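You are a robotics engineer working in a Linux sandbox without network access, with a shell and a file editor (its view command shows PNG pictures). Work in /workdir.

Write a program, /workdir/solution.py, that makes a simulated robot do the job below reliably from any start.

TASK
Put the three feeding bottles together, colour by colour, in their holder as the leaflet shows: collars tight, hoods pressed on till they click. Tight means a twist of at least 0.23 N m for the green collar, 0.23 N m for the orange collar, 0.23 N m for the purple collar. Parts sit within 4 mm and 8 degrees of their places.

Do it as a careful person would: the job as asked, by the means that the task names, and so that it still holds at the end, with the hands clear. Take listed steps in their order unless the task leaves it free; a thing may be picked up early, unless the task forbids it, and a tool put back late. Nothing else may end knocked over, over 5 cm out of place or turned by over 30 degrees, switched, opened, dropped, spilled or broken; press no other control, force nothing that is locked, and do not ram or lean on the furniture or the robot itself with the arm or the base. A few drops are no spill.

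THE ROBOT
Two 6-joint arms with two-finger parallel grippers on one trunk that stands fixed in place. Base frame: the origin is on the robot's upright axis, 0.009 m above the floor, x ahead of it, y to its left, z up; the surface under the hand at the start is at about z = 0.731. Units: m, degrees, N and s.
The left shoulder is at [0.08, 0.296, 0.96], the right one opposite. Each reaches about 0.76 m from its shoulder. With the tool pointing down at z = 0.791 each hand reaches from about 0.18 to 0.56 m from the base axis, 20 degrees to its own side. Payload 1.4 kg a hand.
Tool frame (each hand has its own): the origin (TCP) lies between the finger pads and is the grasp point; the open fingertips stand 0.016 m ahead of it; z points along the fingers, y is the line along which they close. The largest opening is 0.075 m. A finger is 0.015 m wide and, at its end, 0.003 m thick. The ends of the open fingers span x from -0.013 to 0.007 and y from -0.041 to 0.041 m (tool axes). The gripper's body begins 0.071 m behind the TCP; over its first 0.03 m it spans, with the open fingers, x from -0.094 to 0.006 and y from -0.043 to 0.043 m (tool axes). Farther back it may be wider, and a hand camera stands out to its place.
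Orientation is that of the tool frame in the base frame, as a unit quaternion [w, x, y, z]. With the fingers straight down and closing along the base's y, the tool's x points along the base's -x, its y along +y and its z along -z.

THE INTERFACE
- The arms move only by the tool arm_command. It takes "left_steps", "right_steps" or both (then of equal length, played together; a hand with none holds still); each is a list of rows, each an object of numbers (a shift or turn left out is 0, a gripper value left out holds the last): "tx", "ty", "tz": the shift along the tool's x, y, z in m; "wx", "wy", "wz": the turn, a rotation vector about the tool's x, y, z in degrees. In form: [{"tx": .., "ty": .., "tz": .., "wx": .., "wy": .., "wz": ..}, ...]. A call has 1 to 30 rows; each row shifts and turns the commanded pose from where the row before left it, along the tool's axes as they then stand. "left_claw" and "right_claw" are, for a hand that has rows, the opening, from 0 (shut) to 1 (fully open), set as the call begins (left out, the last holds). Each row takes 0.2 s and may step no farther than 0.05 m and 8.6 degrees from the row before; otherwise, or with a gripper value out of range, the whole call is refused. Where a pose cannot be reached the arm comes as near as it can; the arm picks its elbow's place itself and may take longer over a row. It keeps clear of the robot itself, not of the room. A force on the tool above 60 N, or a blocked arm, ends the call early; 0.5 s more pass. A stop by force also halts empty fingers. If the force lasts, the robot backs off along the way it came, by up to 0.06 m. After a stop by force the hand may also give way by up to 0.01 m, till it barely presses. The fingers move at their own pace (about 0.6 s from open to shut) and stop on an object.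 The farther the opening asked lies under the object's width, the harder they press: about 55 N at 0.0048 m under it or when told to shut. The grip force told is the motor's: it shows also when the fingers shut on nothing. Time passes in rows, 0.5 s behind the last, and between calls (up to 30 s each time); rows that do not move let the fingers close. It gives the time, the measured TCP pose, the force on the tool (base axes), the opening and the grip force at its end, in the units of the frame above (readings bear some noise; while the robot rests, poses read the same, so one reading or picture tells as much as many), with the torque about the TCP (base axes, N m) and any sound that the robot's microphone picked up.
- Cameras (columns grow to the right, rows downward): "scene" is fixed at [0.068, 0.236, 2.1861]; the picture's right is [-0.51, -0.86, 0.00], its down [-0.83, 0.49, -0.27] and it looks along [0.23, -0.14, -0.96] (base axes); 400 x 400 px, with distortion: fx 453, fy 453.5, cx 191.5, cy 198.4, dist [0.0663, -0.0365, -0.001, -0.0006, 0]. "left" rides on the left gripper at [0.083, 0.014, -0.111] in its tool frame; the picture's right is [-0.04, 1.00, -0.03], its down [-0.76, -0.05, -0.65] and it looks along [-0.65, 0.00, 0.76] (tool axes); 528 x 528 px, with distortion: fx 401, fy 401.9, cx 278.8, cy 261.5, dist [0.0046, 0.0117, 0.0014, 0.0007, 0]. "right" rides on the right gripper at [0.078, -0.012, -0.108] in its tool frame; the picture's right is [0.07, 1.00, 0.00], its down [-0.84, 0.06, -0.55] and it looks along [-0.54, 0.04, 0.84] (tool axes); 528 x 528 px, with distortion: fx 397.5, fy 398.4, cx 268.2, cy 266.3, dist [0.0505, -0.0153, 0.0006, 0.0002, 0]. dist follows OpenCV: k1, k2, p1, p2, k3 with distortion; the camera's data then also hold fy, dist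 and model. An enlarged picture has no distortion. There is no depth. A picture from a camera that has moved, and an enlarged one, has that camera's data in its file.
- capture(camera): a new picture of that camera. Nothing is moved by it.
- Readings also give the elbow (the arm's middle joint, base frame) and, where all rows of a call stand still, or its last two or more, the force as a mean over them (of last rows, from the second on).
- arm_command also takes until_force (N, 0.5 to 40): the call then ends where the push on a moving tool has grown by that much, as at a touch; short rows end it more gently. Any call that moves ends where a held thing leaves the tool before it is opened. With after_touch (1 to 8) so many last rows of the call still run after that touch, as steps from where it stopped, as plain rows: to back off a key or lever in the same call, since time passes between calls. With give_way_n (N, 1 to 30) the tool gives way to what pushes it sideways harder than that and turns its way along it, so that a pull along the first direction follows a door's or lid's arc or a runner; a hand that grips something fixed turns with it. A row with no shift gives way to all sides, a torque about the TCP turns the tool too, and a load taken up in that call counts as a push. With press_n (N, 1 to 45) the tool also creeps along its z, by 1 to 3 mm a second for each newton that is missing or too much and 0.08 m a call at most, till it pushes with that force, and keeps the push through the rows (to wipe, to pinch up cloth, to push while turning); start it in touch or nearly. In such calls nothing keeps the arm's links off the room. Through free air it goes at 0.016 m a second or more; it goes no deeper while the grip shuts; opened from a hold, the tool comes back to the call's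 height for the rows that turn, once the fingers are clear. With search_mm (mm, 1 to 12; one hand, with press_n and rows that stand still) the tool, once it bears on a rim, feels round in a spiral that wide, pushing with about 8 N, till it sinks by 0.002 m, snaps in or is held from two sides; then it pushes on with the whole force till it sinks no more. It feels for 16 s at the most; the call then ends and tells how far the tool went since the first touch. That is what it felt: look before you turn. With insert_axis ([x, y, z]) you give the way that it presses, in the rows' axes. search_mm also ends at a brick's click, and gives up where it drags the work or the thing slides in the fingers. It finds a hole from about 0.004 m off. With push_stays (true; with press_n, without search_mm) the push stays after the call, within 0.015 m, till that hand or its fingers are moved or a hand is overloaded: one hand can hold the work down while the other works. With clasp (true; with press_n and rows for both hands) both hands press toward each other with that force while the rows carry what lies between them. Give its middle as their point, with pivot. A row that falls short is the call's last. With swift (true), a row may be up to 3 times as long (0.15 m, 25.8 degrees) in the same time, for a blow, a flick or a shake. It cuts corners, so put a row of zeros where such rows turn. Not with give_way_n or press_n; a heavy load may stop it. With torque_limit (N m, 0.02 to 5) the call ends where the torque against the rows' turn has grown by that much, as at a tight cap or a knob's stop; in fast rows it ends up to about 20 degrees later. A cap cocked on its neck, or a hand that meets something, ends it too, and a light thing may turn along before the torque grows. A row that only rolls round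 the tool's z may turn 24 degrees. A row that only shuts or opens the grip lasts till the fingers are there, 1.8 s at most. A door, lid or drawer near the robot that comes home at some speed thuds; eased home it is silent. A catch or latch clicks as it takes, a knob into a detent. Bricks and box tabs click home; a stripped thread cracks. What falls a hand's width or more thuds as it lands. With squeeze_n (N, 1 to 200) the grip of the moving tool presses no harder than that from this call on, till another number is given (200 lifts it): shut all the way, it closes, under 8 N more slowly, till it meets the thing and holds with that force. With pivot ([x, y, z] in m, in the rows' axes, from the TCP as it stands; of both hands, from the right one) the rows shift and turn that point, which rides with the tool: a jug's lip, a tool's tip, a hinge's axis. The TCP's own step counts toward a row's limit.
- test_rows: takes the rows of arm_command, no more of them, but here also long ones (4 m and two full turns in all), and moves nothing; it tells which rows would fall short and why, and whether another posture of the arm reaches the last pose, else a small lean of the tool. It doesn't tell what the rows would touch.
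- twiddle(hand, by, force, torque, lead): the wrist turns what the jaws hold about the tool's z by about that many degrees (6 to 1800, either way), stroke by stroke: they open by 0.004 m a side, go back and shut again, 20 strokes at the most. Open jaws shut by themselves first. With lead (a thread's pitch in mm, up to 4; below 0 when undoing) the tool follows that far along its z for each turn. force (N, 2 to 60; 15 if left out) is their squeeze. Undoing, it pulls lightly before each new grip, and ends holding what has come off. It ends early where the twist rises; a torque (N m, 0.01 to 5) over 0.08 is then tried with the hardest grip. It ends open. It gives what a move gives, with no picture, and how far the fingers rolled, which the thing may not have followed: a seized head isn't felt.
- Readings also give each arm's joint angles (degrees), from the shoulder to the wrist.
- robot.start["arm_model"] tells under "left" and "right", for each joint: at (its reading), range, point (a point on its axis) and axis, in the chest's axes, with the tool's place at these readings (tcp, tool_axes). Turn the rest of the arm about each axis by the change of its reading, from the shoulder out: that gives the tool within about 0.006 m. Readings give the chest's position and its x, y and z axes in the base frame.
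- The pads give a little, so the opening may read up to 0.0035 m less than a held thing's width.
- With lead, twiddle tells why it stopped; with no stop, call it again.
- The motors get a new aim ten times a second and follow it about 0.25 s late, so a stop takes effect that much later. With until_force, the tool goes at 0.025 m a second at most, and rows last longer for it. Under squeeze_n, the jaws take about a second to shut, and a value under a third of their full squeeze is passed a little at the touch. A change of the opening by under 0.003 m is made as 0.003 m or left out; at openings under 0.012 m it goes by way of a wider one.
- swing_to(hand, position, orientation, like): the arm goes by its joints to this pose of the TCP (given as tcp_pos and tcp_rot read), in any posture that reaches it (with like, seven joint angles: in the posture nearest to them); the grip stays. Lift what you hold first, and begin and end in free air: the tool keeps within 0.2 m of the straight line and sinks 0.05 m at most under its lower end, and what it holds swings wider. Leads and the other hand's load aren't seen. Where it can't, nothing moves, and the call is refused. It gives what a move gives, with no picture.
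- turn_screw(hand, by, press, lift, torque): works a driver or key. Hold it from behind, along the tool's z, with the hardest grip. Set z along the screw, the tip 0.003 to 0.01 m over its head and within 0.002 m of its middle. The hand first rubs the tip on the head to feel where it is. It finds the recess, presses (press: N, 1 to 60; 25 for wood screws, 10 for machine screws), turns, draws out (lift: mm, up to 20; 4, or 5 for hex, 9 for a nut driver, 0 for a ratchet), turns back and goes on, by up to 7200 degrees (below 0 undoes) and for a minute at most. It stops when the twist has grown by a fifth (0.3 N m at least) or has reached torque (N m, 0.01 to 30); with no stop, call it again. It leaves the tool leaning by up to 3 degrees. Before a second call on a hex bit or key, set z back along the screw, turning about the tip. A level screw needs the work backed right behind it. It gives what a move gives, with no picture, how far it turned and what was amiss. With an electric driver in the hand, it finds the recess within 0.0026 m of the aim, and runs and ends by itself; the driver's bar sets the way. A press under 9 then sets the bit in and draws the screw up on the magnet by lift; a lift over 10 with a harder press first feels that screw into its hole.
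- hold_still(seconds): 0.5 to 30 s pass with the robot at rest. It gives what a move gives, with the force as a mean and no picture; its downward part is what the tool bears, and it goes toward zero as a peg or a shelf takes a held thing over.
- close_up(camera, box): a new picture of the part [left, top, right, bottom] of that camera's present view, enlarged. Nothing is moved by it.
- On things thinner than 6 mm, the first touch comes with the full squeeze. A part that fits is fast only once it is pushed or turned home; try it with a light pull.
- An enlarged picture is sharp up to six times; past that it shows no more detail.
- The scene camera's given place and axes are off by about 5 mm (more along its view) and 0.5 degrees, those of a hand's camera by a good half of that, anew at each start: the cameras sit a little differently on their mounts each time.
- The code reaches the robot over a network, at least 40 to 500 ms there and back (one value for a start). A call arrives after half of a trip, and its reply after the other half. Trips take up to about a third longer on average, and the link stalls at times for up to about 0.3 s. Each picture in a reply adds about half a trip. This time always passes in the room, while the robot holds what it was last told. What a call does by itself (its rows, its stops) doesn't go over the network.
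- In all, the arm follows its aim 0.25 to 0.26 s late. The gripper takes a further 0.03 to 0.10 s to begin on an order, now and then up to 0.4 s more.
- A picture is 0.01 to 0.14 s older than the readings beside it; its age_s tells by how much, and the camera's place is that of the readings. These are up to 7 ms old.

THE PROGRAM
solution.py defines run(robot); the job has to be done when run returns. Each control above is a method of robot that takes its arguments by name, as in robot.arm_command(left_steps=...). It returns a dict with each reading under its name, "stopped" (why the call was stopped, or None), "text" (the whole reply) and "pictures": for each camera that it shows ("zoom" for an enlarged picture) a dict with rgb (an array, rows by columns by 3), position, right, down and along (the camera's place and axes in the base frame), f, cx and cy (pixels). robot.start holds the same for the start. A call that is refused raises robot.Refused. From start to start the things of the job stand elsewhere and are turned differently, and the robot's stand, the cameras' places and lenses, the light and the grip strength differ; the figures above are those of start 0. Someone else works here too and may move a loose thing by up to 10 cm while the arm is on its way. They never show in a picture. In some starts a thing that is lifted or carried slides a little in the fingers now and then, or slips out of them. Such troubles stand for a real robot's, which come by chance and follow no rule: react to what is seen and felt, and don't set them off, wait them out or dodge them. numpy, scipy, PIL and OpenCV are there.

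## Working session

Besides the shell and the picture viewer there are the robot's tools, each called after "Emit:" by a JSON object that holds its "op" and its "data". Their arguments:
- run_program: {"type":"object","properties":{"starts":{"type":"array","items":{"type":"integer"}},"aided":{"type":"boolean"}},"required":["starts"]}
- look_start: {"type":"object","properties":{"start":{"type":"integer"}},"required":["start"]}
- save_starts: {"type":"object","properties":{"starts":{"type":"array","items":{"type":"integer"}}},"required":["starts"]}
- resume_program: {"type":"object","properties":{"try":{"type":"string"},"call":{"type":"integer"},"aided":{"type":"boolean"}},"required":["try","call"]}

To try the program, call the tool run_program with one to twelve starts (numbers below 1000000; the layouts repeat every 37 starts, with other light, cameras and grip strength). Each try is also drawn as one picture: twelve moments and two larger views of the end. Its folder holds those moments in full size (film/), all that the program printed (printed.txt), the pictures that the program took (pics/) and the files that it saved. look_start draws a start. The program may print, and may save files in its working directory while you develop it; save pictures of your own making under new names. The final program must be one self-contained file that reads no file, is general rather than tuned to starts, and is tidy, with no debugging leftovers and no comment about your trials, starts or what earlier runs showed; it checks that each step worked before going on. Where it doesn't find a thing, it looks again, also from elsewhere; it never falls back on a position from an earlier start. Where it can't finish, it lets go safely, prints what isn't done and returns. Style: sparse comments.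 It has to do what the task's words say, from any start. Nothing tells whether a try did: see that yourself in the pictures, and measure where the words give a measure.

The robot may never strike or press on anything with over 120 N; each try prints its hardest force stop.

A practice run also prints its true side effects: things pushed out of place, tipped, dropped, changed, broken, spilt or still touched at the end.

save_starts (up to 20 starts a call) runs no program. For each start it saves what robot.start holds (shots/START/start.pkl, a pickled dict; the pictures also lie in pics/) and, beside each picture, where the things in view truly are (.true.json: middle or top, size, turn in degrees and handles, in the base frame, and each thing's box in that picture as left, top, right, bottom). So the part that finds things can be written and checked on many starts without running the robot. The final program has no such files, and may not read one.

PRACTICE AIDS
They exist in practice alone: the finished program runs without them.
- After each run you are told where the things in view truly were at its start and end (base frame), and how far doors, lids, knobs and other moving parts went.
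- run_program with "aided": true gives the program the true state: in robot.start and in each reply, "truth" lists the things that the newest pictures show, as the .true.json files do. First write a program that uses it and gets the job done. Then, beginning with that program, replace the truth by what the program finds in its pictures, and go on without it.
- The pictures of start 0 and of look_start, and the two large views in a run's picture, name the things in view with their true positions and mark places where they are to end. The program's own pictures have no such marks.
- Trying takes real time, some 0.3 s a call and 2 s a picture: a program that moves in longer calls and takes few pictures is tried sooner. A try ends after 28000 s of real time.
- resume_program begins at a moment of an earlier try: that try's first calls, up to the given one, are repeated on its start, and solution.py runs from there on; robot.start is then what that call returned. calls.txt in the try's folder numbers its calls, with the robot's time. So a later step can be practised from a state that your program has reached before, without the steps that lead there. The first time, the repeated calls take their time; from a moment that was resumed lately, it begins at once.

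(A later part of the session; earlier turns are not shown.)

```bash
cd /workdir && cat src/b_vision.py
```

```text
# ---------------------------------------------------------------- outlines in pictures

class Shape:
    """A solid of revolution at nominal size; its profile (radius, height in mm) runs up the outside."""

    def __init__(self, profile, painted=None, creases=()):
        self.p = p = np.array(profile, float) / 1000
        self.radius, self.height = p.max(0)
        self.middle = UP * self.height / 2
        self.solid = cv2.fillPoly(np.zeros((600, 200), np.uint8), [np.int32(np.round(p * 5000 + [0, 10]))], 1)
        self.d = d = unit(np.diff(p, axis=0))
        self.n = n = d[:, ::-1] * [1, -1]
        faces = np.arange(len(d))
        self.paint = np.isin(faces, faces if painted is None else painted)
        self.crease = np.isin(faces, creases)
        self.convex = (n * np.roll(d, 1, 0)).sum(1) > 0.01
        counts = np.maximum(1, np.linalg.norm(np.diff(p, axis=0), axis=1) / 0.002).astype(int)
        self.along = np.concatenate([i + (np.arange(m) + 0.5) / m for i, m in enumerate(counts)])
        self.around = np.array([(i, a) for i in faces[1:]
                                for a in np.linspace(0, 2 * np.pi, int(p[i, 0] * 3000), endpoint=False)])

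    def inside(self, X):
        return self.solid[np.clip(X[..., 2] * 5000 + 10.5, 0, 599).astype(int),
                          np.clip(np.hypot(X[..., 0], X[..., 1]) * 5000 + 0.5, 0, 199).astype(int)] > 0

    def blocks(self, X, D):
        return self.inside(X + np.arange(0.001, 0.08, 0.001)[:, None, None] * D).any(0)

    @staticmethod
    def spun(rz, angle):
        return np.c_[rz[:, 0] * np.cos(angle), rz[:, 0] * np.sin(angle), rz[:, 1]]

    def points(self, at, angle):
        return self.spun(np.array([np.interp(at, np.arange(len(self.p)), v) for v in self.p.T]).T, angle)

    def outline(self, eye):
        """Visible edge points, their outward normals across the view, and which of them bound the colour."""
        rho, n = np.hypot(*eye[:2]), self.n
        k = n[:, 1] * (eye[2] - self.p[:-1, 1]) - n[:, 0] * self.p[:-1, 0]
        flank = np.repeat(self.along[(np.abs(k) < n[:, 0] * rho)[self.along.astype(int)]], 2)
        f = flank.astype(int)
        fa = np.arccos(-k[f] / n[f, 0] / rho) * (-1) ** np.arange(len(f))
        i, a = self.around[:, 0].astype(int), self.around[:, 1]
        below, above = (n[j, 0] * rho * np.cos(a) + k[j] > 0 for j in (i - 1, i))
        rim = (below != above) & self.convex[i]
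        border = (below & above) * (1 * self.paint[i - 1] - self.paint[i])
        keep = rim | (border != 0) | (below & above & self.crease[i])
        paint = np.r_[self.paint[f], (rim & self.paint[i - below] | (border != 0))[keep]]
        i, border = i[keep], np.r_[0 * f, border[keep]]
        at, a = np.r_[flank, i], np.r_[fa, a[keep]] + np.arctan2(eye[1], eye[0])
        X = self.points(at, a)
        N = self.spun(np.r_[n[f], unit(n[i - 1] + n[i])], a)
        D = unit(eye - X)
        M = unit(np.cross(D, np.r_[self.spun(self.d[f], a[:len(f)]), np.cross(UP, X[len(f):])]))
        M *= np.sign(np.where(border, M[:, 2] * border, (M * N).sum(1)))[:, None]
        shown = ~self.blocks(X + 0.0005 * N, D)
        paint &= (border != 0) | ~self.blocks(X + 0.0012 * M, -D)
        self.last = np.c_[at, a][shown]  #DEV
        return X[shown], M[shown], paint[shown]

    def skin(self, eye):
        """Points spread over the visible coloured surface, and the area that each shows."""
        at = self.along[self.paint[self.along.astype(int)]]
        at, a = np.repeat(at, 12), np.arange(12 * len(at)) * 0.53
        X, N = self.points(at, a), self.spun(self.n[at.astype(int)], a)
        area = (unit(eye - X) * N).sum(1) * np.hypot(X[:, 0], X[:, 1])
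        shown = (area > 0) & ~self.blocks(X + 0.0005 * N, unit(eye - X))
        return X[shown], area[shown]


SHAPES = {
    "ring": Shape([(28, 0), (32, 0), (32, 22), (30.5, 22), (25.5, 19), (25.5, 0), (28, 0)], creases=(2, 4)),
    "bottle": Shape([(0, 0), (23.2, 0), (25, 1.8), (25, 54), (25, 71.9), (25, 73.7), (19.1, 84.2), (19.1, 100),
                     (15.9, 100), (15.9, 85), (0, 85)], painted=(3,), creases=(8,)),
    "nipple": Shape([(0, 4), (18.5, 4), (18.5, 6), (12.8, 6), (12.8, 17), (12.2, 21), (10.5, 24.4), (7.9, 26.8),
                     (5, 27.8), (5.6, 35), (4.8, 39.6), (0, 41.2)]),
    "collar": Shape([(20, 0), (24.2, 0), (24.2, 14.4), (21.5, 14.4), (21.5, 20), (13.3, 20), (13.3, 15), (20, 15)],
                    creases=(4, 5)),
    "hood": Shape([(0, 0), (24.05, 0), (24.05, 37.7), (23.7, 39.8), (22.8, 41.6), (20.5, 43.1), (10, 44.7), (0, 45.3)]),
}
KEYS = {"green": (-1, 0.95, 0.05), "orange": (0.9, -0.45, -0.45), "purple": (0.3, -1.25, 0.95),
        "cream": (0.9, 0.4, -1.3)}
FINGER = np.array([(0.007, 0, 0.016), (0.007, 0.003, 0.016), (-0.007, 0, 0.016), (-0.007, 0.003, 0.016),
                   (0.008, 0, -0.06), (0.008, 0.025, -0.055), (-0.095, 0, -0.05), (-0.095, 0.025, -0.055)])
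FINGERTIP = np.array([0.007, 0.0012, 0.0145])


def keyed(rgb, colour):
    """How strongly pixels show a colour, whatever their brightness."""
    return np.log(rgb + 12) @ np.float32(KEYS[colour])


def colour_cast(rgb):
    """The tint of the whitest tenth of a picture."""
    px = np.float32(rgb[:400:3, ::3]).reshape(-1, 3)
    px = px[px.max(1) < 250]
    white = px[px.min(1) >= np.percentile(px.min(1), 90)].mean(0) / [0.95, 1, 0.99]
    return np.clip(white / white.mean(), 0.85, 1.15)


def camera_pose(pic):
    return pose(pic["position"], rot(rotvec(np.array([pic["right"], pic["down"], pic["along"]]).T)))


class Match:
    """A shape fitted to a picture: pose T in the camera frame, edge points X and their planes of sight N."""

    def __init__(self, T, X=(), N=(), w=(), quality=0.0, shown=0.0):
        self.T, self.X, self.N, self.w, self.quality, self.shown = T, X, N, w, quality, shown


class Picture:
    """A hand camera's picture. Poses here are in its frame, with lengths divided by the set's scale."""

    def __init__(self, pic, mount, opening, cast):
        self.img = np.float32(pic["rgb"] / cast)
        self.size = np.array(self.img.shape[1::-1])
        self.f = np.array([pic["f"], pic.get("fy", pic["f"])])
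        self.c = np.array([pic["cx"], pic["cy"]])
        self.dist = np.array(pic.get("dist", np.zeros(5)), float)
        self.slopes = {}
        self.free = np.ones(self.img.shape[:2], np.uint8)
        body = [(x, y, z) for x in (0.004, -0.09) for y in (-0.06, 0.06) for z in (-0.058, -0.1)]
        for part in (body, FINGER + [0, opening / 2, 0], (FINGER + [0, opening / 2, 0]) * [1, -1, 1]):
            cv2.fillConvexPoly(self.free, cv2.convexHull(np.int32(self.project(apply(inv(mount), part)))), 0)
        self.free = cv2.erode(self.free, np.ones((9, 9), np.uint8), borderValue=0)

    def project(self, x):
        u, v = np.moveaxis(x[..., :2] / np.maximum(x[..., 2:], 1e-3), -1, 0)
        k1, k2, p1, p2, k3 = self.dist
        r = np.minimum(u * u + v * v, 1.3)
        g = 1 + r * (k1 + r * (k2 + r * k3)) + 2 * np.clip(p1 * v + p2 * u, -0.01, 0.01)
        return np.stack([u * g + p2 * r, v * g + p1 * r], -1) * self.f + self.c

    def rays(self, px):
        x = np.c_[(px - self.c) / self.f, np.ones(len(px))]
        for _ in range(4):
            x[:, :2] += (px - self.project(x)) / self.f
        return unit(x)

    def at(self, image, px):
        u, v = np.clip(np.round(px), 0, self.size - 1).astype(int).T
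        return image[v, u]

    def visible(self, shape, T, others=()):
        """The outline less what the fingers, the frame and other things hide, and the share that is left."""
        X, M, paint = shape.outline(inv(T)[:3, 3])
        x, m = apply(T, X), M @ T[:3, :3].T
        ok = self.open_to(x, others)
        self.last = shape.last[ok]  #DEV
        return X[ok], x[ok], m[ok], paint[ok], ok.mean() if len(ok) else 0.0

    def open_to(self, x, others):
        ok = (x[:, 2] > 0.03) & (self.at(self.free, self.project(x)) > 0)
        d, far = unit(x), np.linalg.norm(x, axis=1)
        for shape, T in others:
            c, r = apply(T, shape.middle), np.hypot(shape.radius, shape.height / 2)
            near = ok & (np.linalg.norm(np.cross(d, c), axis=1) < r)
            if near.any():
                t = np.minimum(d[near] @ c + np.arange(-r, r, 0.002)[:, None], far[near] - 0.003)
                ok[near] = ~shape.inside(apply(inv(T), t[..., None] * d[near])).any(0)
        return ok

    def scores(self, shape, colour, T, reach, others=()):
        """How well the outline fits when shifted by up to reach steps of two pixels."""
        if colour not in self.slopes:
            K = cv2.GaussianBlur(keyed(self.img, colour), (0, 0), 2.5)
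            g = (np.dstack(np.gradient(K)[::-1]) * -6 * self.free[..., None])[::2, ::2]
            self.slopes[colour] = np.pad(g / (np.linalg.norm(g, axis=2, keepdims=True) + 0.1),
                                         ((80, 80), (80, 80), (0, 0)))
        _, x, m, paint, shown = self.visible(shape, T, others)
        x, m = x[paint][::2], m[paint][::2]
        px = self.project(x)
        total = np.zeros((2 * reach + 1,) * 2, np.float32)
        for (u, v), n in zip(np.round(px / 2).astype(int) + 80, np.float32(unit(self.project(x + 1e-4 * m) - px))):
            total += np.maximum(self.slopes[colour][v - reach:v + reach + 1, u - reach:u + reach + 1] @ n, 0) ** 3
        return total / max(len(x), 20) * min(1, shown / 0.6)

    def shift(self, x, by):
        """The turn about the camera that shifts the point x in the picture."""
        return pose(R=rot(swing(unit(x), self.rays(self.project(x)[None] + by)[0])))

    def peaks(self, shape, colour, T, reach, others=(), count=1):
        S = self.scores(shape, colour, T, reach, others)
        for _ in range(count):
            _, score, _, where = cv2.minMaxLoc(S)
            cv2.circle(S, where, 8, 0, -1)
            c = apply(T, shape.middle)
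            yield score, pose(apply(self.shift(c, 2 * (np.array(where) - reach)), c) - c) @ T

    def edges(self, shape, colour, T, reach, others):
        """For each outline point, the best edge within reach pixels across it."""
        X, x, m, paint, shown = self.visible(shape, T, others)
        if paint.sum() < 12:
            return None
        px, tangent = self.project(x), unit(np.cross(m, x))
        t = unit(self.project(x + 1e-4 * tangent) - px)
        n = t[:, ::-1] * [-1, 1]
        k = np.arange(-reach - 4, reach + 4.1, 0.5)
        line = px[:, None] + k[:, None] * n[:, None]
        rgb = sum(cv2.remap(self.img, np.float32(line + j * t[:, None]), None, cv2.INTER_LINEAR,
                            borderMode=cv2.BORDER_REPLICATE) for j in (-1, 0, 1)) / 3
        G = 2 * np.linalg.norm(gaussian_filter1d(rgb, 1.5, axis=1, order=1), axis=2)
        K = uniform_filter1d(keyed(rgb, colour), 3, axis=1)
        inner, outer = np.roll(K, 4, 1), np.roll(K, -4, 1)
        own = max(np.median(K[paint].max(1)), 0.2)
        coloured = np.clip((inner - outer) / 0.2, 0, 1) * np.clip((inner / own - 0.3) / 0.25, 0, 1)
        W = G / (G + 5) * np.where(paint[:, None], coloured, 1)
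        W *= (G >= np.roll(G, 1, 1)) & (G > np.roll(G, -1, 1)) & (np.abs(k) <= reach)
        i, j = np.arange(len(W)), np.argmax(W * np.exp(-0.5 * (k / reach) ** 2), 1).clip(1, len(k) - 2)
        a, b, c = G[i, j - 1], G[i, j], G[i, j + 1]
        found = k[j] + np.clip(0.25 * (c - a) / np.maximum(2 * b - a - c, 1e-3), -0.5, 0.5)
        N = unit(np.cross(self.rays(px + found[:, None] * n), tangent))
        return X, N, W[i, j], paint, own, shown

    def misses(self, match, T):
        """Pixel misses of a match's edges at the pose T, and their slopes by shift and turn."""
        x = match.X @ T[:3, :3].T
        per = self.f[0] / np.linalg.norm(x + T[:3, 3], axis=1)
        return (match.N * (x + T[:3, 3])).sum(1) * per, np.c_[match.N, np.cross(x, match.N)] * per[:, None]

    def fit(self, shape, colour, T, others=(), lean=0.01, reaches=(6, 4, 2.5, 2)):
        """Draws the pose onto the edges; lean is how far the given axis may be off."""
        axis = T[:3, 2]
        for reach in reaches:
            found = self.edges(shape, colour, T, reach, others)
            if found is None:
                return Match(T)
            X, N, strength, paint, own, shown = found
            match = Match(T, X, N, shown=shown)
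            match.idx = self.last  #DEV
            for _ in range(4):
                r, J = self.misses(match, T)
                match.w = strength ** 2 / (1 + (r / (0.3 * reach)) ** 2) ** 2
                H, g = normal_equations(J, r, match.w)
                H += np.diag([1e4] * 3 + [lean ** -2] * 3)
                H[3:, 3:] += 1e8 * np.outer(T[:3, 2], T[:3, 2])
                g[3:] += swing(axis, T[:3, 2]) / lean ** 2
                step = -np.linalg.solve(H, g)
                match.T = T = pose(T[:3, 3] + step[:3], rot(step[3:]) @ T[:3, :3])
        good = (np.abs(self.misses(match, T)[0]) < 1.2) & (strength > 0.15)
        skin, area = shape.skin(inv(T)[:3, 3])
        area = area * self.open_to(apply(T, skin), others)
        filled = area @ (keyed(self.at(self.img, self.project(apply(T, skin))), colour) > 0.35 * own)
        match.quality = np.average(good, weights=1 + paint) * filled / (area.sum() + 1e-9)
        match.good = good  #DEV
        return match

    def find(self, shape, colour, T, reach, others=(), lean=0.01):
        """The best match within reach pixels of a pose."""
        guesses = [T] + [G for _, G in self.peaks(shape, colour, T, min(int(reach / 2), 78), others, 2)]
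        return max((self.fit(shape, colour, G, others, lean) for G in guesses),
                   key=lambda m: m.quality * min(1, m.shown / 0.4))

    def fingertips(self, mount, opening):
        """The shift of the camera on its mount that the two fingertips show, and how surely."""
        dark = np.log(cv2.GaussianBlur(self.img, (0, 0), 0.7).max(2) + 15)
        rays, sure, half = [], [], opening / 2 + FINGERTIP[1]
        for side in (1, -1):
            corners = np.array([(0, 0, 0), (0, -1.2, 0), (0, 1.2, 0), (0, 4, -14), (-12, 3, -14), (-12, -1.2, 0)])
            px = self.project(apply(inv(mount), (FINGERTIP + [0, opening / 2, 0] + corners / 1000) * [1, side, 1]))
            hull = cv2.convexHull(np.int32((px - px[0] + [14.5, 9.5]) * 8))
            mask = cv2.resize(cv2.fillConvexPoly(np.ones((192, 232), np.float32), hull, 0), (29, 24),
                              interpolation=cv2.INTER_AREA)
            patch = cv2.getRectSubPix(dark, (89, 84), (px[0, 0], px[0, 1] + 2.5))
            S = cv2.matchTemplate(patch, cv2.GaussianBlur(mask, (0, 0), 1), cv2.TM_CCOEFF_NORMED)
            _, score, _, where = cv2.minMaxLoc(cv2.resize(S, None, fx=5, fy=5, interpolation=cv2.INTER_CUBIC))
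            rays.append(mount[:3, :3] @ self.rays(px[:1] - 30 + (np.array(where) - 2) / 5)[0])
            sure.append(score)
        far = np.linalg.lstsq(np.c_[rays[0], -rays[1]], [0, 2 * half, 0], rcond=None)[0]
        return FINGERTIP * [1, 0, 1] - mount[:3, 3] - far @ rays / 2, min(sure)


def normal_equations(J, r, w):
    """Of a weighted edge fit, allowing for a blur that swells or shrinks the whole outline a little."""
    mean, total = w @ J, w.sum() + 1 / 0.25 ** 2
    return J.T @ (J * w[:, None]) - np.outer(mean, mean) / total, J.T @ (w * r) - mean * (w @ r) / total
```

```bash
cd /workdir && cat src/c_world.py src/e_look.py src/f_job.py
```

```text
# ---------------------------------------------------------------- the map and the arms' true geometry

LEVELS = {"tray": 0.0, "table": -0.004, "holder": 0.0043}
PLAY = np.array([0.2, 0.1, 0.08, 0.12, 0.15, 0.12]) * DEG


class Unknown:
    """Numbers to be estimated, with the spread of their prior."""

    def __init__(self, value, spread):
        self.x = np.array(value, float)
        self.prior, self.spread = self.x.copy(), np.array(spread, float)


class Thing:
    """A part during one stay at one place. Only those with a level stand upright there and serve as landmarks."""

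    def __init__(self, kind, colour, T, level=None):
        self.kind, self.colour, self.shape, self.level = kind, colour, SHAPES[kind], level
        self.place = Unknown(T[:3, 3], [1.0] * 3)
        self.R = T[:3, :3] if level is None else np.eye(3)

    def __str__(self):
        return self.kind if self.kind == "nipple" else f"{self.colour} {self.kind}"

    @property
    def p(self):
        return self.place.x

    @property
    def T(self):
        return pose(self.p, self.R)

    @property
    def middle(self):
        return apply(self.T, self.shape.middle)


class Calibration:
    """How an arm truly stands at given readings: joint offsets, base shift and turn, sag and camera mount."""

    def __init__(self, base, mount):
        self.base, self.given_mount, self.tips, self.casts = base, mount, [], []
        self.error = Unknown(np.zeros(20), np.r_[np.array([1, 1, 1.5, 3, 3, 3]) * DEG, [0.01] * 3,
                                                 np.array([0.4, 1.2, 0.2]) * DEG, np.array([0.04, 0.25]) * DEG,
                                                 [0.003] * 3, [0.4 * DEG] * 3])
        self.error.x[12:14] = self.error.prior[12:14] = np.array([0.05, 0.45]) * DEG

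    def note_fingertips(self, shift, sure):
        if sure > 0.8 and np.abs(shift).max() < 0.012:
            self.tips.append(shift)
            self.error.prior[14:17] = np.median(self.tips, 0)
            self.error.spread[14:17] = 0.0006 if len(self.tips) > 2 else 0.002

    @property
    def mount(self):
        return pose(self.error.x[14:17], rot(self.error.x[17:20])) @ self.given_mount

    @property
    def stand(self):
        return pose(self.error.x[6:9]) @ turned(np.eye(4), self.error.x[9:12], self.base)

    def loads(self, q):
        return gravity_torque(self.base, q)[:, None] * np.repeat(np.eye(2), 3, 0)

    def offsets(self, q):
        return self.error.x[:6] + self.loads(q) @ self.error.x[12:14]

    def tool(self, q):
        return self.stand @ chain(self.base, q + self.offsets(q))[0]

    def joints(self, T):
        """The readings at which the tool truly has the pose T (or each of many similar poses)."""
        q = inverse(self.base, inv(self.stand) @ T)
        return q - self.offsets(np.median(q.reshape(-1, 6), 0))

    def camera(self, q):
        """The camera's pose, and its shift and turn (own axes) by the errors and by the joints' play."""
        tool, points, axes = chain(self.base, q + self.offsets(q))
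        C = tool @ self.mount

        def turn(axes, points):
            return np.c_[np.cross(axes, C[:3, 3] - points) @ C[:3, :3], axes @ C[:3, :3]].T

        def shift(axes):
            return np.c_[axes @ C[:3, :3], 0 * axes].T

        joints, own = turn(axes, points), tool[:3, :3].T
        return self.stand @ C, np.hstack([joints, shift(np.eye(3)), turn(np.eye(3), self.base),
                                          joints @ self.loads(q), shift(own), turn(own, tool[:3, 3]), joints])


class View:
    """A picture with the posture that it was taken in and the landmarks matched in it."""

    def __init__(self, world, cal, pic, opening):
        self.world, self.cal = world, cal
        self.read = inverse(cal.base, camera_pose(pic) @ inv(cal.given_mount))
        cal.casts.append(colour_cast(pic["rgb"]))
        self.picture = Picture(pic, cal.mount, opening, np.median(cal.casts[:12], 0))
        self.play = Unknown(np.zeros(6), PLAY)
        self.matches = {}

    @property
    def tool(self):
        return self.cal.tool(self.read + self.play.x)

    @property
    def camera(self):
        return self.tool @ self.cal.mount

    def seen(self, T):
        T = inv(self.camera) @ T
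        return pose(T[:3, 3] / self.world.scale, T[:3, :3])

    def placed(self, T):
        return self.camera @ pose(T[:3, 3] * self.world.scale, T[:3, :3])

    def on_level(self, x, z):
        """Where the line of sight through x meets the height z."""
        C = self.camera
        d = C[:3, :3] @ unit(x)
        return C[:3, 3] + d * (z - C[2, 3]) / min(d[2], -0.05)

    def others(self, things):
        return [(t.shape, self.seen(t.T)) for t in things]


class World:
    def __init__(self):
        self.common = Unknown([1.0, 0.745], [0.06, 0.02])
        self.things, self.views = [], []
        self.bench = None

    @property
    def scale(self):
        return self.common.x[0]

    def height(self, level):
        return self.common.x[1] + LEVELS[level] * self.scale

    def all(self, kind, colour=None):
        return [t for t in self.things if t.kind == kind and colour in (None, t.colour)]

    def adjust(self, rounds=2, tolerance=1.0):
        """Bundle adjustment of the landmarks, the scale and both arms over all views."""
        marks = list(dict.fromkeys(t for v in self.views for t in v.matches))
        unknowns = [self.common, *dict.fromkeys(v.cal.error for v in self.views),
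                    *(t.place for t in marks), *(v.play for v in self.views)]
        ends = np.cumsum([len(u.x) for u in unknowns])
        index = {u: np.arange(e - len(u.x), e) for u, e in zip(unknowns, ends)}
        for _ in range(rounds):
            H = np.diag(np.concatenate([u.spread ** -2 for u in unknowns]))
            g = np.concatenate([(u.x - u.prior) / u.spread ** 2 for u in unknowns])
            for t in marks:
                i = np.r_[index[t.place][2], 0, 1]
                J = np.array([1, -LEVELS[t.level], -1]) / 0.0003
                r = (t.p[2] - self.height(t.level)) / 0.0003
                w = 1 / (1 + (r / 4 / tolerance) ** 2)
                H[np.ix_(i, i)] += w * np.outer(J, J)
                g[i] += w * J * r
            for v in self.views:
                C, moves = v.cal.camera(v.read + v.play.x)
                for t, match in v.matches.items():
                    T = inv(C) @ t.T
                    T[:3, 3] /= self.scale
                    r, J = v.picture.misses(match, T)
                    match.miss = np.sqrt(np.average(r * r, weights=match.w))
                    Hm, gm = normal_equations(J, r, match.w)
                    D = np.zeros((6, 30))
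                    D[:3, :26] = np.cross(T[:3, 3], moves[3:].T).T - moves[:3] / self.scale
                    D[3:, :26] = -moves[3:]
                    D[:3, 26:] = np.c_[C[:3, :3].T, -T[:3, 3]] / self.scale
                    i = np.r_[index[v.cal.error], index[v.play], index[t.place], 0]
                    w = 0.5 / (1 + (match.miss / tolerance) ** 2)
                    H[np.ix_(i, i)] += w * D.T @ Hm @ D
                    g[i] += w * D.T @ gm
            step = np.linalg.solve(H, g)
            for u in unknowns:
                u.x = u.x - step[index[u]]

    def prune(self):
        for v in self.views:
            v.matches = {t: m for t, m in v.matches.items() if m.miss < 1.5}

    def register(self, view, reach=10, extra=()):
        """Matches the landmarks where they are expected in a view and adjusts everything to it."""
        picture, things = view.picture, self.things + list(extra)
        others = view.others(things)
        marks = [i for i, t in enumerate(things) if t.level and picture.visible(*others[i])[-1] > 0.35]
        view.matches = {}
        if marks:
            total = sum(picture.scores(things[i].shape, things[i].colour, others[i][1], reach) for i in marks)
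            by = 2 * (np.array(cv2.minMaxLoc(cv2.GaussianBlur(total, (0, 0), reach / 12))[3]) - reach)
            turn = picture.shift(np.mean([unit(others[i][1][:3, 3]) for i in marks], 0), by)
            others = [(shape, turn @ T) for shape, T in others]
        for i in marks:
            shape, T = others[i]
            match = picture.fit(shape, things[i].colour, T, others[:i] + others[i + 1:],
                                reaches=(reach / 2, 3, 2, 2))
            if match.quality > 0.5 and match.shown > 0.3:
                view.matches[things[i]] = match
        if view not in self.views:
            self.views.append(view)
        self.adjust(1, 5)
        self.adjust(2)
        self.prune()

    def sweep(self, view, wanted):
        """Searches a whole view for upright things of the wanted kinds and colours."""
        picture, found = view.picture, []
        grid = np.array([(u, v) for u in range(44, picture.size[0], 88) for v in range(44, picture.size[1], 88)])
        for kind, colour in wanted:
            shape, peaks = SHAPES[kind], []
            level = "holder" if kind == "ring" else "tray"
            lift = shape.middle * self.scale

            def standing(x):
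                return pose(view.on_level(x, self.height(level) + lift[2]) - lift)

            for ray in picture.rays(grid):
                if flat(standing(ray)[:3, 3], view.camera[:3, 3]) < 0.6:
                    peaks += picture.peaks(shape, colour, view.seen(standing(ray)), 28, count=3)
            taken = []
            for score, T in sorted(peaks, key=lambda p: -p[0]):
                T = standing(apply(T, shape.middle))
                if score < 0.06 or len(taken) == (9 if kind == "nipple" else 4):
                    break
                if all(flat(T[:3, 3], p) > 0.012 for p in taken):
                    taken.append(T[:3, 3])
                    match = picture.fit(shape, colour, view.seen(T), lean=0.04)
                    T = standing(apply(match.T, shape.middle))
                    size = np.linalg.norm(view.seen(T)[:3, 3]) / np.linalg.norm(match.T[:3, 3])
                    if match.quality > 0.5 and match.shown > 0.55 and 0.85 < size < 1.17:
                        found.append((Thing(kind, colour, T, level), view, match))
        return found


# ---------------------------------------------------------------- looking and getting about

class Load:
    """A thing in a hand, and its pose T in the tool frame."""

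    def __init__(self, thing, T):
        self.thing, self.T = thing, T


class Cell:
    """The two arms in their surroundings."""

    def __init__(self, robot):
        self.robot, self.world = robot, World()
        self.arms = self.left, self.right = Arm(robot, "left"), Arm(robot, "right")

    def other(self, arm):
        return self.right if arm is self.left else self.left

    def balls(self, arm, T, opening, load=None):
        own = hand_balls(opening)
        if load:
            shape, s = load.thing.shape, self.world.scale
            rim = [(shape.radius * np.cos(a), shape.radius * np.sin(a), z) for a in np.arange(8) * np.pi / 4
                   for z in (0, shape.height / 2)] + [(0, 0, 0)]
            own = np.vstack([own, np.c_[apply(load.T, np.array(rim) * s), np.full(len(rim), 0.002)]])
        X = own[:, :3] @ np.swapaxes(T[..., :3, :3], -1, -2) + T[..., None, :3, 3]
        hand = np.concatenate([X, np.broadcast_to(own[:, 3:], X.shape[:-1] + (1,))], -1)
        return np.concatenate([hand, arm_balls(arm.base, inverse(arm.base, T))], -2)

    def clearance(self, arm, T, opening=OPEN, ignore=(), load=None):
        return gaps(self.world, self.balls(arm, T, opening, load), ignore).min(-1)

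    def routes(self, arm, goal):
        """Joint paths to a posture, the direct one first, then over higher and nearer ways."""
        def lifted(q, up, back):
            for share in (1, 0.7, 0.4, 0.2):
                T = arm.tcp(q)
                T[:3, 3] += share * (UP * up - back * np.r_[np.cos(q[0]), np.sin(q[0]), 0])
                via = inverse(arm.base, T)
                if slack(via) > -12 * DEG:
                    return np.clip(via, LOW, HIGH)
            return q

        yield arm.eased(arm.aim, goal)
        for up, back in ((0.04, 0), (0.08, 0.01), (0.12, 0.03), (0.1, 0.1), (0.18, 0.08), (0.24, 0.14)):
            stops = [arm.aim, lifted(arm.aim, up, back), lifted(goal, up, back), goal]
            yield [q for a, b in zip(stops, stops[1:]) for q in arm.eased(a, b)]

    def go(self, arm, T, opening=None, ignore=()):
        """Takes the tool through free air to the true pose T."""
        rated = []
        for path in self.routes(arm, arm.cal.joints(T) - arm.droop):
            poses = np.array([arm.cal.tool(q) for q in path])
            gap = self.clearance(arm, poses, max(opening or 0, arm.opening), ignore, arm.load)
            ends = [gap[i] - 0.003 + 0.15 * np.linalg.norm(poses[:, :3, 3] - poses[i, :3, 3], axis=1) for i in (0, -1)]
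            spare = (gap - np.minimum(np.minimum(*ends), 0.03)).min()
            if spare >= 0 and arm.allowed(path):
                return arm.travel(path, opening=opening)
            if spare < 0 < gap[2:].min(initial=1):
                rated.append((spare, path))
        for _, path in sorted(rated, key=lambda r: -r[0]):
            if arm.allowed(path):
                log('tight route', _)  #DEV
                return arm.travel(path, opening=opening)
        raise Trouble(f"no free way for the {arm.name} arm")

    def park(self, arm):
        heading = arm.side * 35 * DEG
        T = pose(arm.base + rot(UP * heading) @ [0.24, 0, 0.06], attitude(heading, 10 * DEG))
        if np.linalg.norm(arm.tool[:3, 3] - T[:3, 3]) > 0.05:
            self.go(arm, T)

    def snap(self, arm):
        view = View(self.world, arm.cal, self.robot.capture(camera=arm.name)["pictures"][arm.name], arm.opening)
        if arm.opening > 0.07 and len(arm.cal.tips) < 12:
            arm.cal.note_fingertips(*view.picture.fingertips(arm.cal.given_mount, arm.opening))
        return view

    def look(self, arm, reach=10):
        view = self.snap(arm)
        held = [Thing(arm.load.thing.kind, arm.load.thing.colour, view.tool @ arm.load.T)] if arm.load else []
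        self.world.register(view, reach, held)
        arm.read, arm.play = view.read, view.play.x
        show(view)  #DEV
        return view

    def viewpoint(self, arm, point, distance, turn=0, tilt=15, roll=0):
        """A tool pose whose camera shows the point, as near to the wished distance and attitude as can be."""
        bearing = np.arctan2(*(point - arm.base)[1::-1])
        wishes = np.array([(d, a, b, c) for d in (1, 0.85, 0.7, 1.25) for a in range(-90, 91, 15)
                           for b in range(-15, 51, 5) for c in {roll, roll / 2, 0}])
        mount = arm.cal.mount
        sight = mount[:3, :3] @ unit(np.array([0, -0.3, 1]))
        T = np.array([pose(point, attitude(bearing + a * DEG, b * DEG, c * DEG))
                      @ pose(-mount[:3, 3] - sight * d * distance) for d, a, b, c in wishes])
        balls = self.balls(arm, T, OPEN)
        low = (balls[..., 2] - balls[..., 3]).min(-1) - self.world.height("tray")
        ok = (slack(arm.cal.joints(T)) > 2 * DEG) & (gaps(self.world, balls).min(-1) > 0.04)
        ok &= low > (0.15 if self.world.bench is not None else np.where(np.hypot(T[:, 0, 3], T[:, 1, 3]) > 0.5, 0.31, 0.2))
        if not ok.any():
            raise Trouble(f"the {arm.name} camera can't be brought to look there")
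        cost = (((wishes - [1, turn, tilt, roll]) / [0.15, 30, 15, 40]) ** 2).sum(1)
        return T[np.argmin(np.where(ok, cost, np.inf))]

    def visit(self, arm, *wish, **more):
        try:
            self.go(arm, self.viewpoint(arm, *wish, **more), OPEN)
        except Trouble as trouble:
            log('visit', trouble)  #DEV
            return False
        return True

    def adopt(self, sightings, wanted):
        """Enters the likeliest sighting for each wanted thing into the map, and returns what is still wanted."""
        wanted = list(wanted)

        def support(sighting):
            thing, _, match = sighting
            return match.quality + 0.03 * min(3, sum(
                str(t) == str(thing) and flat(t.p, thing.p) < 0.025 and m.quality > 0.65 for t, _, m in sightings))

        for thing, view, match in sorted(sightings, key=support, reverse=True):
            apart = all(flat(t.p, thing.p) > 0.8 * (t.shape.radius + thing.shape.radius) for t in self.world.things)
            if (thing.kind, thing.colour) in wanted and apart and support((thing, view, match)) > 0.72:
                wanted.remove((thing.kind, thing.colour))
                self.world.things.append(thing)
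                view.matches[thing] = match
                if view not in self.world.views:
                    self.world.views.append(view)
                log('adopt', thing, thing.p, match.quality, support((thing, view, match)))  #DEV
        return wanted

    def scan(self, arm, wanted):
        """Looks over the arm's side of the table till the wanted things are found."""
        world, views = self.world, []
        for bearing, far, turn, roll in ((0, 0.3, 0, 0), (-40, 0.38, 0, 0), (-5, 0.45, 0, 0), (-10, 0.2, 0, 0),
                                         (-45, 0.55, 0, 0), (30, 0.27, 0, 0), (-40, 0.22, 0, 0), (15, 0.5, 0, 0),
                                         (5, 0.22, 60, 0), (-20, 0.6, 0, 0), (0, 0.42, 45, 0), (-30, 0.45, -45, 0)):
            point = np.r_[(arm.base + rot(UP * bearing * arm.side * DEG) @ [far, 0, 0])[:2], world.height("tray")]
            if not self.visit(arm, point, 0.45, turn, 0, roll):
                continue
            views.append(self.look(arm, 40 if not any(v.matches for v in views) else 16))
            wanted = self.adopt(world.sweep(views[-1], dict.fromkeys(wanted)), wanted)
            world.adjust(3, 5)
            rings = sum(t.kind == "ring" for v in views for t in v.matches)
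            if not wanted and rings >= 3:
                return
        raise Trouble("not found: " + ", ".join(f"{colour} {kind}" for kind, colour in wanted))

    def calibrate(self, arm, groups):
        """Looks at known things in very different postures, which brings out the arm's errors."""
        wishes = ((0.3, 45, 20, 0), (0.28, -45, 25, 0), (0.26, 0, 5, -60), (0.28, 0, 10, 60), (0.25, 0, 40, 0))
        for i, wish in enumerate(wishes):
            if self.visit(arm, np.mean([t.middle for t in groups[i * len(groups) // len(wishes)]], 0), *wish):
                self.look(arm, 16)
        for view in [v for v in self.world.views if v.cal is arm.cal]:
            self.world.register(view)

    def survey(self):
        world = self.world
        for arm in self.arms:
            arm.anchor()
        self.park(self.right)
        self.scan(self.left, [(k, c) for k in ("ring", "bottle") for c in COLOURS] + [("nipple", "cream")] * 3)
        centre = np.mean([t.p for t in world.all("ring")], 0)
        world.bench = pose(centre, rot(UP * 0.7 * np.arctan2(centre[1], centre[0])))
        self.calibrate(self.left, [world.all("nipple") + world.all("bottle"), world.all("ring")])
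        self.park(self.left)
        self.scan(self.right, [(k, c) for k in ("collar", "hood") for c in COLOURS])
        self.calibrate(self.right, [world.all("collar") + world.all("hood"), world.all("ring")])
        self.park(self.right)


# ---------------------------------------------------------------- handling

PAD = np.array([0.0, 0.0, 0.008])
GRIP_HEIGHT = {"bottle": 0.092, "nipple": 0.018, "collar": 0.0105, "hood": 0.025}
GRIP_WIDTH = {"bottle": 0.0382, "nipple": 0.0256, "collar": 0.0484, "hood": 0.0481}
SQUEEZE = {"bottle": 30, "nipple": 10, "collar": 200, "hood": 25}


class Job(Cell):
    def grip(self, kind, tilt):
        return inv(pose(UP * GRIP_HEIGHT[kind] * self.world.scale, attitude(0, tilt * DEG)) @ pose(-PAD))

    def stance(self, arm, held, p, opening, ignore, hover=0.05):
        """The best tool pose that has a thing upright at p, and its cost."""
        bearing = np.arctan2(*(p - arm.base)[1::-1])
        turns = np.arange(-100, 101, 10) * DEG
        lead = np.arctan2(*inv(held)[1::-1, 1]) - np.pi / 2
        T = np.array([pose(p, rot(UP * (bearing + a - lead))) @ inv(held) for a in turns])
        T = np.array([pose(UP * h) @ T for h in (0, hover / 2, hover)])
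        room = slack(arm.cal.joints(T)).min(0) / DEG
        gap = self.clearance(arm, T, opening, ignore).min(0)
        cost = (turns / (50 * DEG)) ** 2 + (np.maximum(12 - room, 0) / 5) ** 2 + (np.maximum(0.012 - gap, 0) / 0.003) ** 2
        cost[(room < 0) | (gap < 0)] = np.inf
        return cost.min(), T[0, np.argmin(cost)]


def run(robot):
    cell = Job(robot)
    cell.survey()
    report(cell)  #DEV
    checkpoint(cell, 'survey')  #DEV
```

```bash
cd /workdir && cat dev/x1.py dev/hooks.py dev/lib.py build.sh L; ls tmp; cat tmp/x.py | tail -n +82
```

```text
def st(arm, tag, T=None):
    t = arm.tool
    log(tag, 'tool', t[:3, 3] * 1000, *(('err', (t[:3, 3] - T[:3, 3]) * 1000, rotvec(t[:3, :3] @ T[:3, :3].T) / DEG) if T is not None else ()), 'aim-read', (arm.aim - arm.read) / DEG, 'F', arm.force, 'M', arm.moment, 'open', arm.opening * 1000, arm.reply[arm.name + '_finger_force'])

def tr(*names):
    for x in _R.truth or []:
        if any(n in x['name'] for n in names): log('   truth', {k: v for k, v in x.items() if k not in ('box', 'size')})

def held_fit(cell, arm, view, lean=0.1):
    t = arm.load.thing
    m = view.picture.find(t.shape, t.colour, view.seen(view.tool @ arm.load.T), 30, lean=lean)
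    m = view.picture.fit(t.shape, t.colour, m.T, lean=lean)
    H = inv(view.tool) @ view.placed(m.T)
    log('held', t, m.quality, m.shown, 'shift', (apply(H, UP * GRIP_HEIGHT[t.kind]) - apply(arm.load.T, UP * GRIP_HEIGHT[t.kind])) * 1000, 'turn', swing(arm.load.T[:3, 2], H[:3, 2]) / DEG)
    img = cv2.resize(np.uint8(view.picture.img.clip(0, 255)), None, fx=2, fy=2)
    for mm in [m, *view.matches.values()]:
        if len(mm.X):
            for p, g in zip(view.picture.project(apply(mm.T, mm.X)) * 2 + .5, mm.good): cv2.circle(img, tuple(np.int32(p * 8)), 10, (0, 255, 0) if g else (255, 0, 0), -1, cv2.LINE_AA, 3)
    cv2.imwrite(f'held_{_R.n}.png', img[..., ::-1])
    if m.quality > 0.5: arm.load.T = H

def xpick(cell, arm, t, tilt=0):
    w = cell.world; held = cell.grip(t.kind, tilt)
    c, T = cell.stance(arm, held, t.p, OPEN, [t]); log('cost', c, arm.cal.joints(T) / DEG)
    rel = inv(t.T) @ T
    cell.go(arm, pose(UP * 0.05) @ T, OPEN); st(arm, 'hover', pose(UP * 0.05) @ T)
    arm.settle(pose(UP * 0.04) @ T)
    cell.look(arm); T = t.T @ rel
    for h in (0.02, 0): arm.glide(pose(UP * h) @ T); st(arm, 'down', pose(UP * h) @ T)
    arm.jaws(0, SQUEEZE[t.kind]); st(arm, 'shut', T)
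    w.things.remove(t); arm.load = Load(t, inv(arm.tool) @ t.T)
    arm.glide(pose(UP * 0.06) @ T, 0.008); st(arm, 'up', pose(UP * 0.06) @ T)
    held_fit(cell, arm, cell.look(arm)); tr(str(t))

def xhover(cell, arm, p, ignore, h):
    t = arm.load.thing
    c, T = cell.stance(arm, arm.load.T, p, OPEN, ignore); log('cost', c, arm.cal.joints(T) / DEG)
    goal = T @ arm.load.T
    cell.go(arm, pose(UP * (h + 0.03)) @ T)
    arm.settle(pose(UP * h) @ T)
    held_fit(cell, arm, cell.look(arm)); tr(str(t))
    return goal[:3, :3]

KP = np.array([80, 80, 80, 10, 10, 10.])
def lean_q(arm, T, F, point, M=(0, 0, 0)):
    q = arm.cal.joints(T) - arm.play; F = np.array(F, float)
    return q - arm.droop + jacobian(arm.base, q + arm.cal.offsets(q)).T @ np.r_[F, np.cross(point - T[:3, 3], F) + M] / KP
def ramp(arm, q, n): return [arm.aim + (q - arm.aim) * (i + 1) / n for i in range(n)]

def best_tilt(cell, arm, t, p, ignore):
    cs = [(cell.stance(arm, cell.grip(t.kind, a), t.p, OPEN, [t])[0] + cell.stance(arm, cell.grip(t.kind, a), p, OPEN, ignore + [t])[0] + (a / 20) ** 2, a) for a in range(0, 56, 5)]
    log('tilt', min(cs)); return min(cs)[1]
def xplace(cell, arm, p, ignore, h, f=4):
    t = arm.load.thing
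    R = xhover(cell, arm, p(), ignore, h + 0.012)
    T = pose(p(), R) @ inv(arm.load.T)
    arm.settle(pose(UP * h) @ T, tries=2)
    for hh in (h / 2, 0): arm.glide(pose(UP * hh) @ T, 0.002); st(arm, f'down {hh}', T)
    arm.follow(arm.shaken(ramp(arm, lean_q(arm, T, -UP * f, p()), 4))); st(arm, 'push', T)
    held_fit(cell, arm, cell.look(arm)); tr(str(t).split()[-1])
    return T
def xrelease(cell, arm, T, p, level=None):
    t = arm.load.thing
    arm.glide(T); arm.jaws(OPEN); arm.load = None
    n = Thing(t.kind, t.colour, pose(p), level); cell.world.things.append(n)
    arm.glide(pose(UP * 0.05) @ T, 0.008); cell.look(arm)
    return n
def tr(*names):
    for x in _R.truth or []:
        if any(n in x['name'] for n in names) and (x['foot_top_z'][0] > TRAYZ + 0.003 or 'holder' in x['name']): log('   truth', {k: v for k, v in x.items() if k not in ('box', 'size')})
TRAYZ = 0.746
def brief(*names):
    out = []
    for x in _R.truth or []:
        if any(n in x['name'] for n in names): out.append(f"{x['name'].split()[-1]} {x['centre'][:2]} z{x['foot_top_z'][0]} yaw{x['yaw']} tilt{x['tilt']} " + str({k: v for k, v in x.items() if k not in ('name', 'centre', 'yaw', 'tilt', 'foot_top_z', 'size', 'box')} or ''))
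    log('   T', *out)
def twist(arm, T, c, a0, a1, f, step=6, side=(0, 0, 0)):
    n = int(abs(a1 - a0) / step) + 1
    path = [lean_q(arm, turned(T, UP * a * DEG, c), side - UP * f, c) for a in np.linspace(a0, a1, n + 1)[1:]]
    arm.follow(path + path[-1:])

import pickle, time, io, os, traceback
np.set_printoptions(precision=3, suppress=True, linewidth=220)
_LOG = open('log.txt', 'w'); _R = None
def log(*a):
    print(f'[{_R.n} {_R.clock}]', *[round(float(x), 4) if isinstance(x, (float, np.floating)) else (np.round(x, 1) if isinstance(x, np.ndarray) and np.abs(x).max() > 5 else np.round(x, 2) if isinstance(x, np.ndarray) and (len(x) != 3 or np.abs(x).max() > 1) else x) for x in a], file=_LOG, flush=True)
class Rec:
    def __init__(s, robot):
        s.r, s.n, s.clock, s.calls, s.start, s.Refused = robot, 0, 0, [], robot.start, robot.Refused
        s.truth = robot.start.get('truth'); s.n0 = 0
    def __getattr__(s, name):
        def call(**k):
            s.n += 1
            try: r = getattr(s.r, name)(**k)
            except s.Refused as e:
                log('REFUSED', name, e); s.calls.append((name, k, e.args)); raise
            s.clock = r.get('clock', s.clock); s.truth = r.get('truth') or s.truth
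            s.calls.append((name, k, {**r, 'pictures': {c: {**p, 'rgb': None} for c, p in r['pictures'].items()}}))
            extra = [l for l in r['text'].split('\n') if not l.startswith(('left_', 'right_', 'chest', 'clock', 'taken')) and 'joints allow' not in l and 'of its own' not in l]
            if (extra or r['stopped']) and (name != 'test_rows' or 'short' in r['text']): log('>>', name, r['stopped'], extra)
            return r
        return call
def show(view):
    view.n = _R.n
    if os.environ.get('SHOW'): log('view', ' '.join(f'{t.colour[0]}{t.kind[0]}:{m.quality:.2f}/{m.miss:.1f}' for t, m in view.matches.items()), view.play.x / DEG)
def truths():
    out = []
    for x in _R.truth or []:
        n = x['name'].split(); c = np.array(x['centre'])
        if n[-1] == 'holder':
            a = np.radians(x['yaw']); out += [('ring', col, c + k * .078 * x['size'][0] / .232 * np.array([np.cos(a), np.sin(a), 0]), x) for k, col in zip((-1, 0, 1), COLOURS)]
        else: out.append((n[-1], n[0].replace('silicone', 'cream'), c, x))
    return out
def report(cell):
    w = cell.world; log('scale*232', w.scale * 232, [x['size'][0] for k, c, p, x in truths() if k == 'ring'][:1], 'tray z', w.height('tray'), 'views', len(w.views), [len(v.matches) for v in w.views])
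    for a in cell.arms:
        x = a.cal.error.x; log(a.name, 'off', x[:6] / DEG, 'base', x[6:9] * 1000, x[9:12] / DEG, 'sag', x[12:14] / DEG, 'mount', x[14:17] * 1000, x[17:] / DEG, 'tips', len(a.cal.tips), a.cal.error.prior[14:17] * 1000, np.std(a.cal.tips, 0) * 1000)
    for t in w.things:
        ms = [v.matches[t] for v in w.views if t in v.matches]
        log(t, t.middle, len(ms), np.median([m.quality for m in ms] or [0]), np.median([m.miss for m in ms] or [0]))
class _P(pickle.Pickler):
    def persistent_id(s, o):
        if o is _R: return 'robot'
        if isinstance(o, type) and globals().get(o.__name__) is o and o.__module__ == __name__: return 'class ' + o.__name__
        if isinstance(o, Shape): return 'shape ' + [k for k, v in SHAPES.items() if v is o][0]
class _U(pickle.Unpickler):
    def persistent_load(s, i):
        return _R if i == 'robot' else globals()[i[6:]] if i[0] == 'c' else SHAPES[i[6:]]
def checkpoint(cell, tag):
    for v in cell.world.views[:-1]: v.picture.img = v.picture.free = None; v.picture.slopes = {}
    _P(open(f'ck_{_R.n}_{tag}.pkl', 'wb')).dump((cell, _R.n)); log('CHECKPOINT', tag)
def restore(path):
    cell, _R.n = _U(open(path, 'rb')).load(); _R.n0 = _R.n
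    if 'Job' in globals(): cell.__class__ = Job
    for a in cell.arms:
        a.cal.__dict__.setdefault('casts', [])
        if not hasattr(a, 'sent'): a.note(_R.start); a.anchor(); a.droop = np.array([0, .1, .1, .1, 0, 0]) * DEG
    return cell
_run = run
def run(robot):
    global _R
    _R = Rec(robot); t0 = time.process_time()
    try: (experiment if 'experiment' in globals() else _run)(_R)
    except Exception: log(traceback.format_exc()); print('CRASH')
    finally:
        log('cpu', time.process_time() - t0)
        pickle.dump((robot.start, _R.n0, _R.calls), open('calls.pkl', 'wb'))
import sys,glob,pickle,numpy as np
src=''.join(open(f).read() for f in sorted(glob.glob('/workdir/src/*.py')))
exec(src,globals())
np.set_printoptions(precision=3, suppress=True, linewidth=220)
def log(*a): print(*a)
def show(v): pass
class U(pickle.Unpickler):
    def persistent_load(s,i): return None if i=='robot' else globals()[i[6:]] if i[0]=='c' else SHAPES[i[6:]]
def load_ck(p): return U(open(p,'rb')).load()[0]
def tcp_of(r,h):
    w,x,y,z=r[h+'_tcp_rot']; return pose(r[h+'_tcp_pos'],Rotation.from_quat([x,y,z,w]).as_matrix())
from PIL import Image
def captures(d):
    """(call number, hand, pic, opening, truth)"""
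    start,n0,calls=pickle.load(open(f'/workdir/runs/{d}/calls.pkl','rb'))
    fs=sorted(f for f in glob.glob(f'/workdir/runs/{d}/pics/*.png') if not f.split('/')[-1].startswith('000'))
    fs=sorted(fs,key=lambda f:int(f.split('/')[-1].split('_')[0]))
    caps=[]; op={h:start.get(h+'_gripper_width',0.075) for h in('left','right')}
    for i,(name,k,r) in enumerate(calls):
        if isinstance(r,dict):
            for h in op: op[h]=r.get(h+'_gripper_width',op[h])
            if name in('capture','close_up'): caps.append((n0+i+1,k['camera'],list(r['pictures'].values())[0],op.get(k['camera']),r.get('truth')))
    for c,f in zip(caps,fs[len(fs)-len(caps):]): c[2]['rgb']=np.array(Image.open(f).convert('RGB')); c[2]['file']=f
    return start,caps
class Fake:
    def __init__(s,start): s.start=start
def draw(img,picture,m,col=None):
    if len(m.X)==0: return
    px=picture.project(apply(m.T,m.X))*2+0.5
    for p,g in zip(px,m.good): cv2.circle(img,tuple(np.int32(p*8)),8,col or ((0,255,0) if g else (255,0,0)),-1,cv2.LINE_AA,3)
def big(pic): return cv2.resize(np.uint8(pic['rgb'] if isinstance(pic,dict) else pic),None,fx=2,fy=2,interpolation=cv2.INTER_CUBIC)
#!/bin/bash
# ./build.sh final | dev [experiment.py]
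cd /workdir
if [ "$1" = final ]; then cat src/*.py | grep -v '#DEV' > solution.py
else cat src/*.py dev/hooks.py $2 > solution.py; fi
python3 -m py_compile solution.py
#!/bin/bash
cut -c1-260 /workdir/runs/$1/log.txt | sed "s/  */ /g; s/'//g; s/name: //; s/centre: //; s/\[ /[/g; s/ \]/]/g"
P.pkl
a.png
m0.png
m12.png
m24.png
views.pkl
x.py
def experiment(robot):
    cell = restore('/workdir/runs/017_start12/ck_312_tight.pkl'); w = cell.world; arm = cell.right; s = w.scale
    pb = w.all('bottle', 'purple')[0]; ring = w.all('ring', 'purple')[0]
    p = ring.p + UP * 0.088 * s; c = p + UP * 0.01; foot = ring.p + UP * 0.01
    T = cell.stance(arm, cell.grip('collar', 10), p, OPEN, w.things)[1]
    u = unit(w.all('ring', 'green')[0].p - ring.p)
    def A(a, lean=0): return turned(turned(T, UP * a * DEG, c), np.cross(UP, u) * lean * DEG, foot)
    def regrip(a0, a1):
        arm.follow(ramp(arm, arm.aim_for(A(a0), -UP * 3, c), 6)); arm.glide(A(a0)); arm.jaws(OPEN); twist(arm, T, c, a0, a1, 0, 8); arm.glide(A(a1)); arm.jaws(0)
    def test(a0, f, side, lean):
        F = side * u - UP * f
        arm.follow(ramp(arm, arm.aim_for(A(a0, lean), F, c), 6))
        for k in (0, 1):
            arm.follow([arm.aim_for(A(a0 - 12 * k - 3 * j, lean), F, c) for j in (1, 2, 3, 4)]); st(arm, f'f{f} s{side} l{lean}', A(a0 - 12 * k - 12))
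        cell.snap(arm); brief('purple feed', 'holder')
    regrip(0, 50)
    test(50, 10, 0, 0); test(26, 10, 3, 3); test(2, 10, 5, 4); test(-22, 10, 7, 4)
    regrip(-46, 50)
    test(50, 22, 6, 4); test(26, 22, 8, 4); test(2, 22, 10, 4); test(-22, 22, 12, 4)
    regrip(-46, 0)
    for d in (0.01, 0.02, 0.03):
        arm.follow(arm.shaken(ramp(arm, arm.aim_for(pose(d * u) @ T, 2 * u, foot), 4))); st(arm, f'drag {d}', T); cell.snap(arm); brief('purple feed', 'holder')
    for d in (0.02, 0.0, -0.02, -0.04, -0.06):
        arm.follow(arm.shaken(ramp(arm, arm.aim_for(pose(d * u) @ T, -2 * u, foot), 6))); st(arm, f'drag {d}', T); cell.snap(arm); brief('purple feed', 'holder')
```

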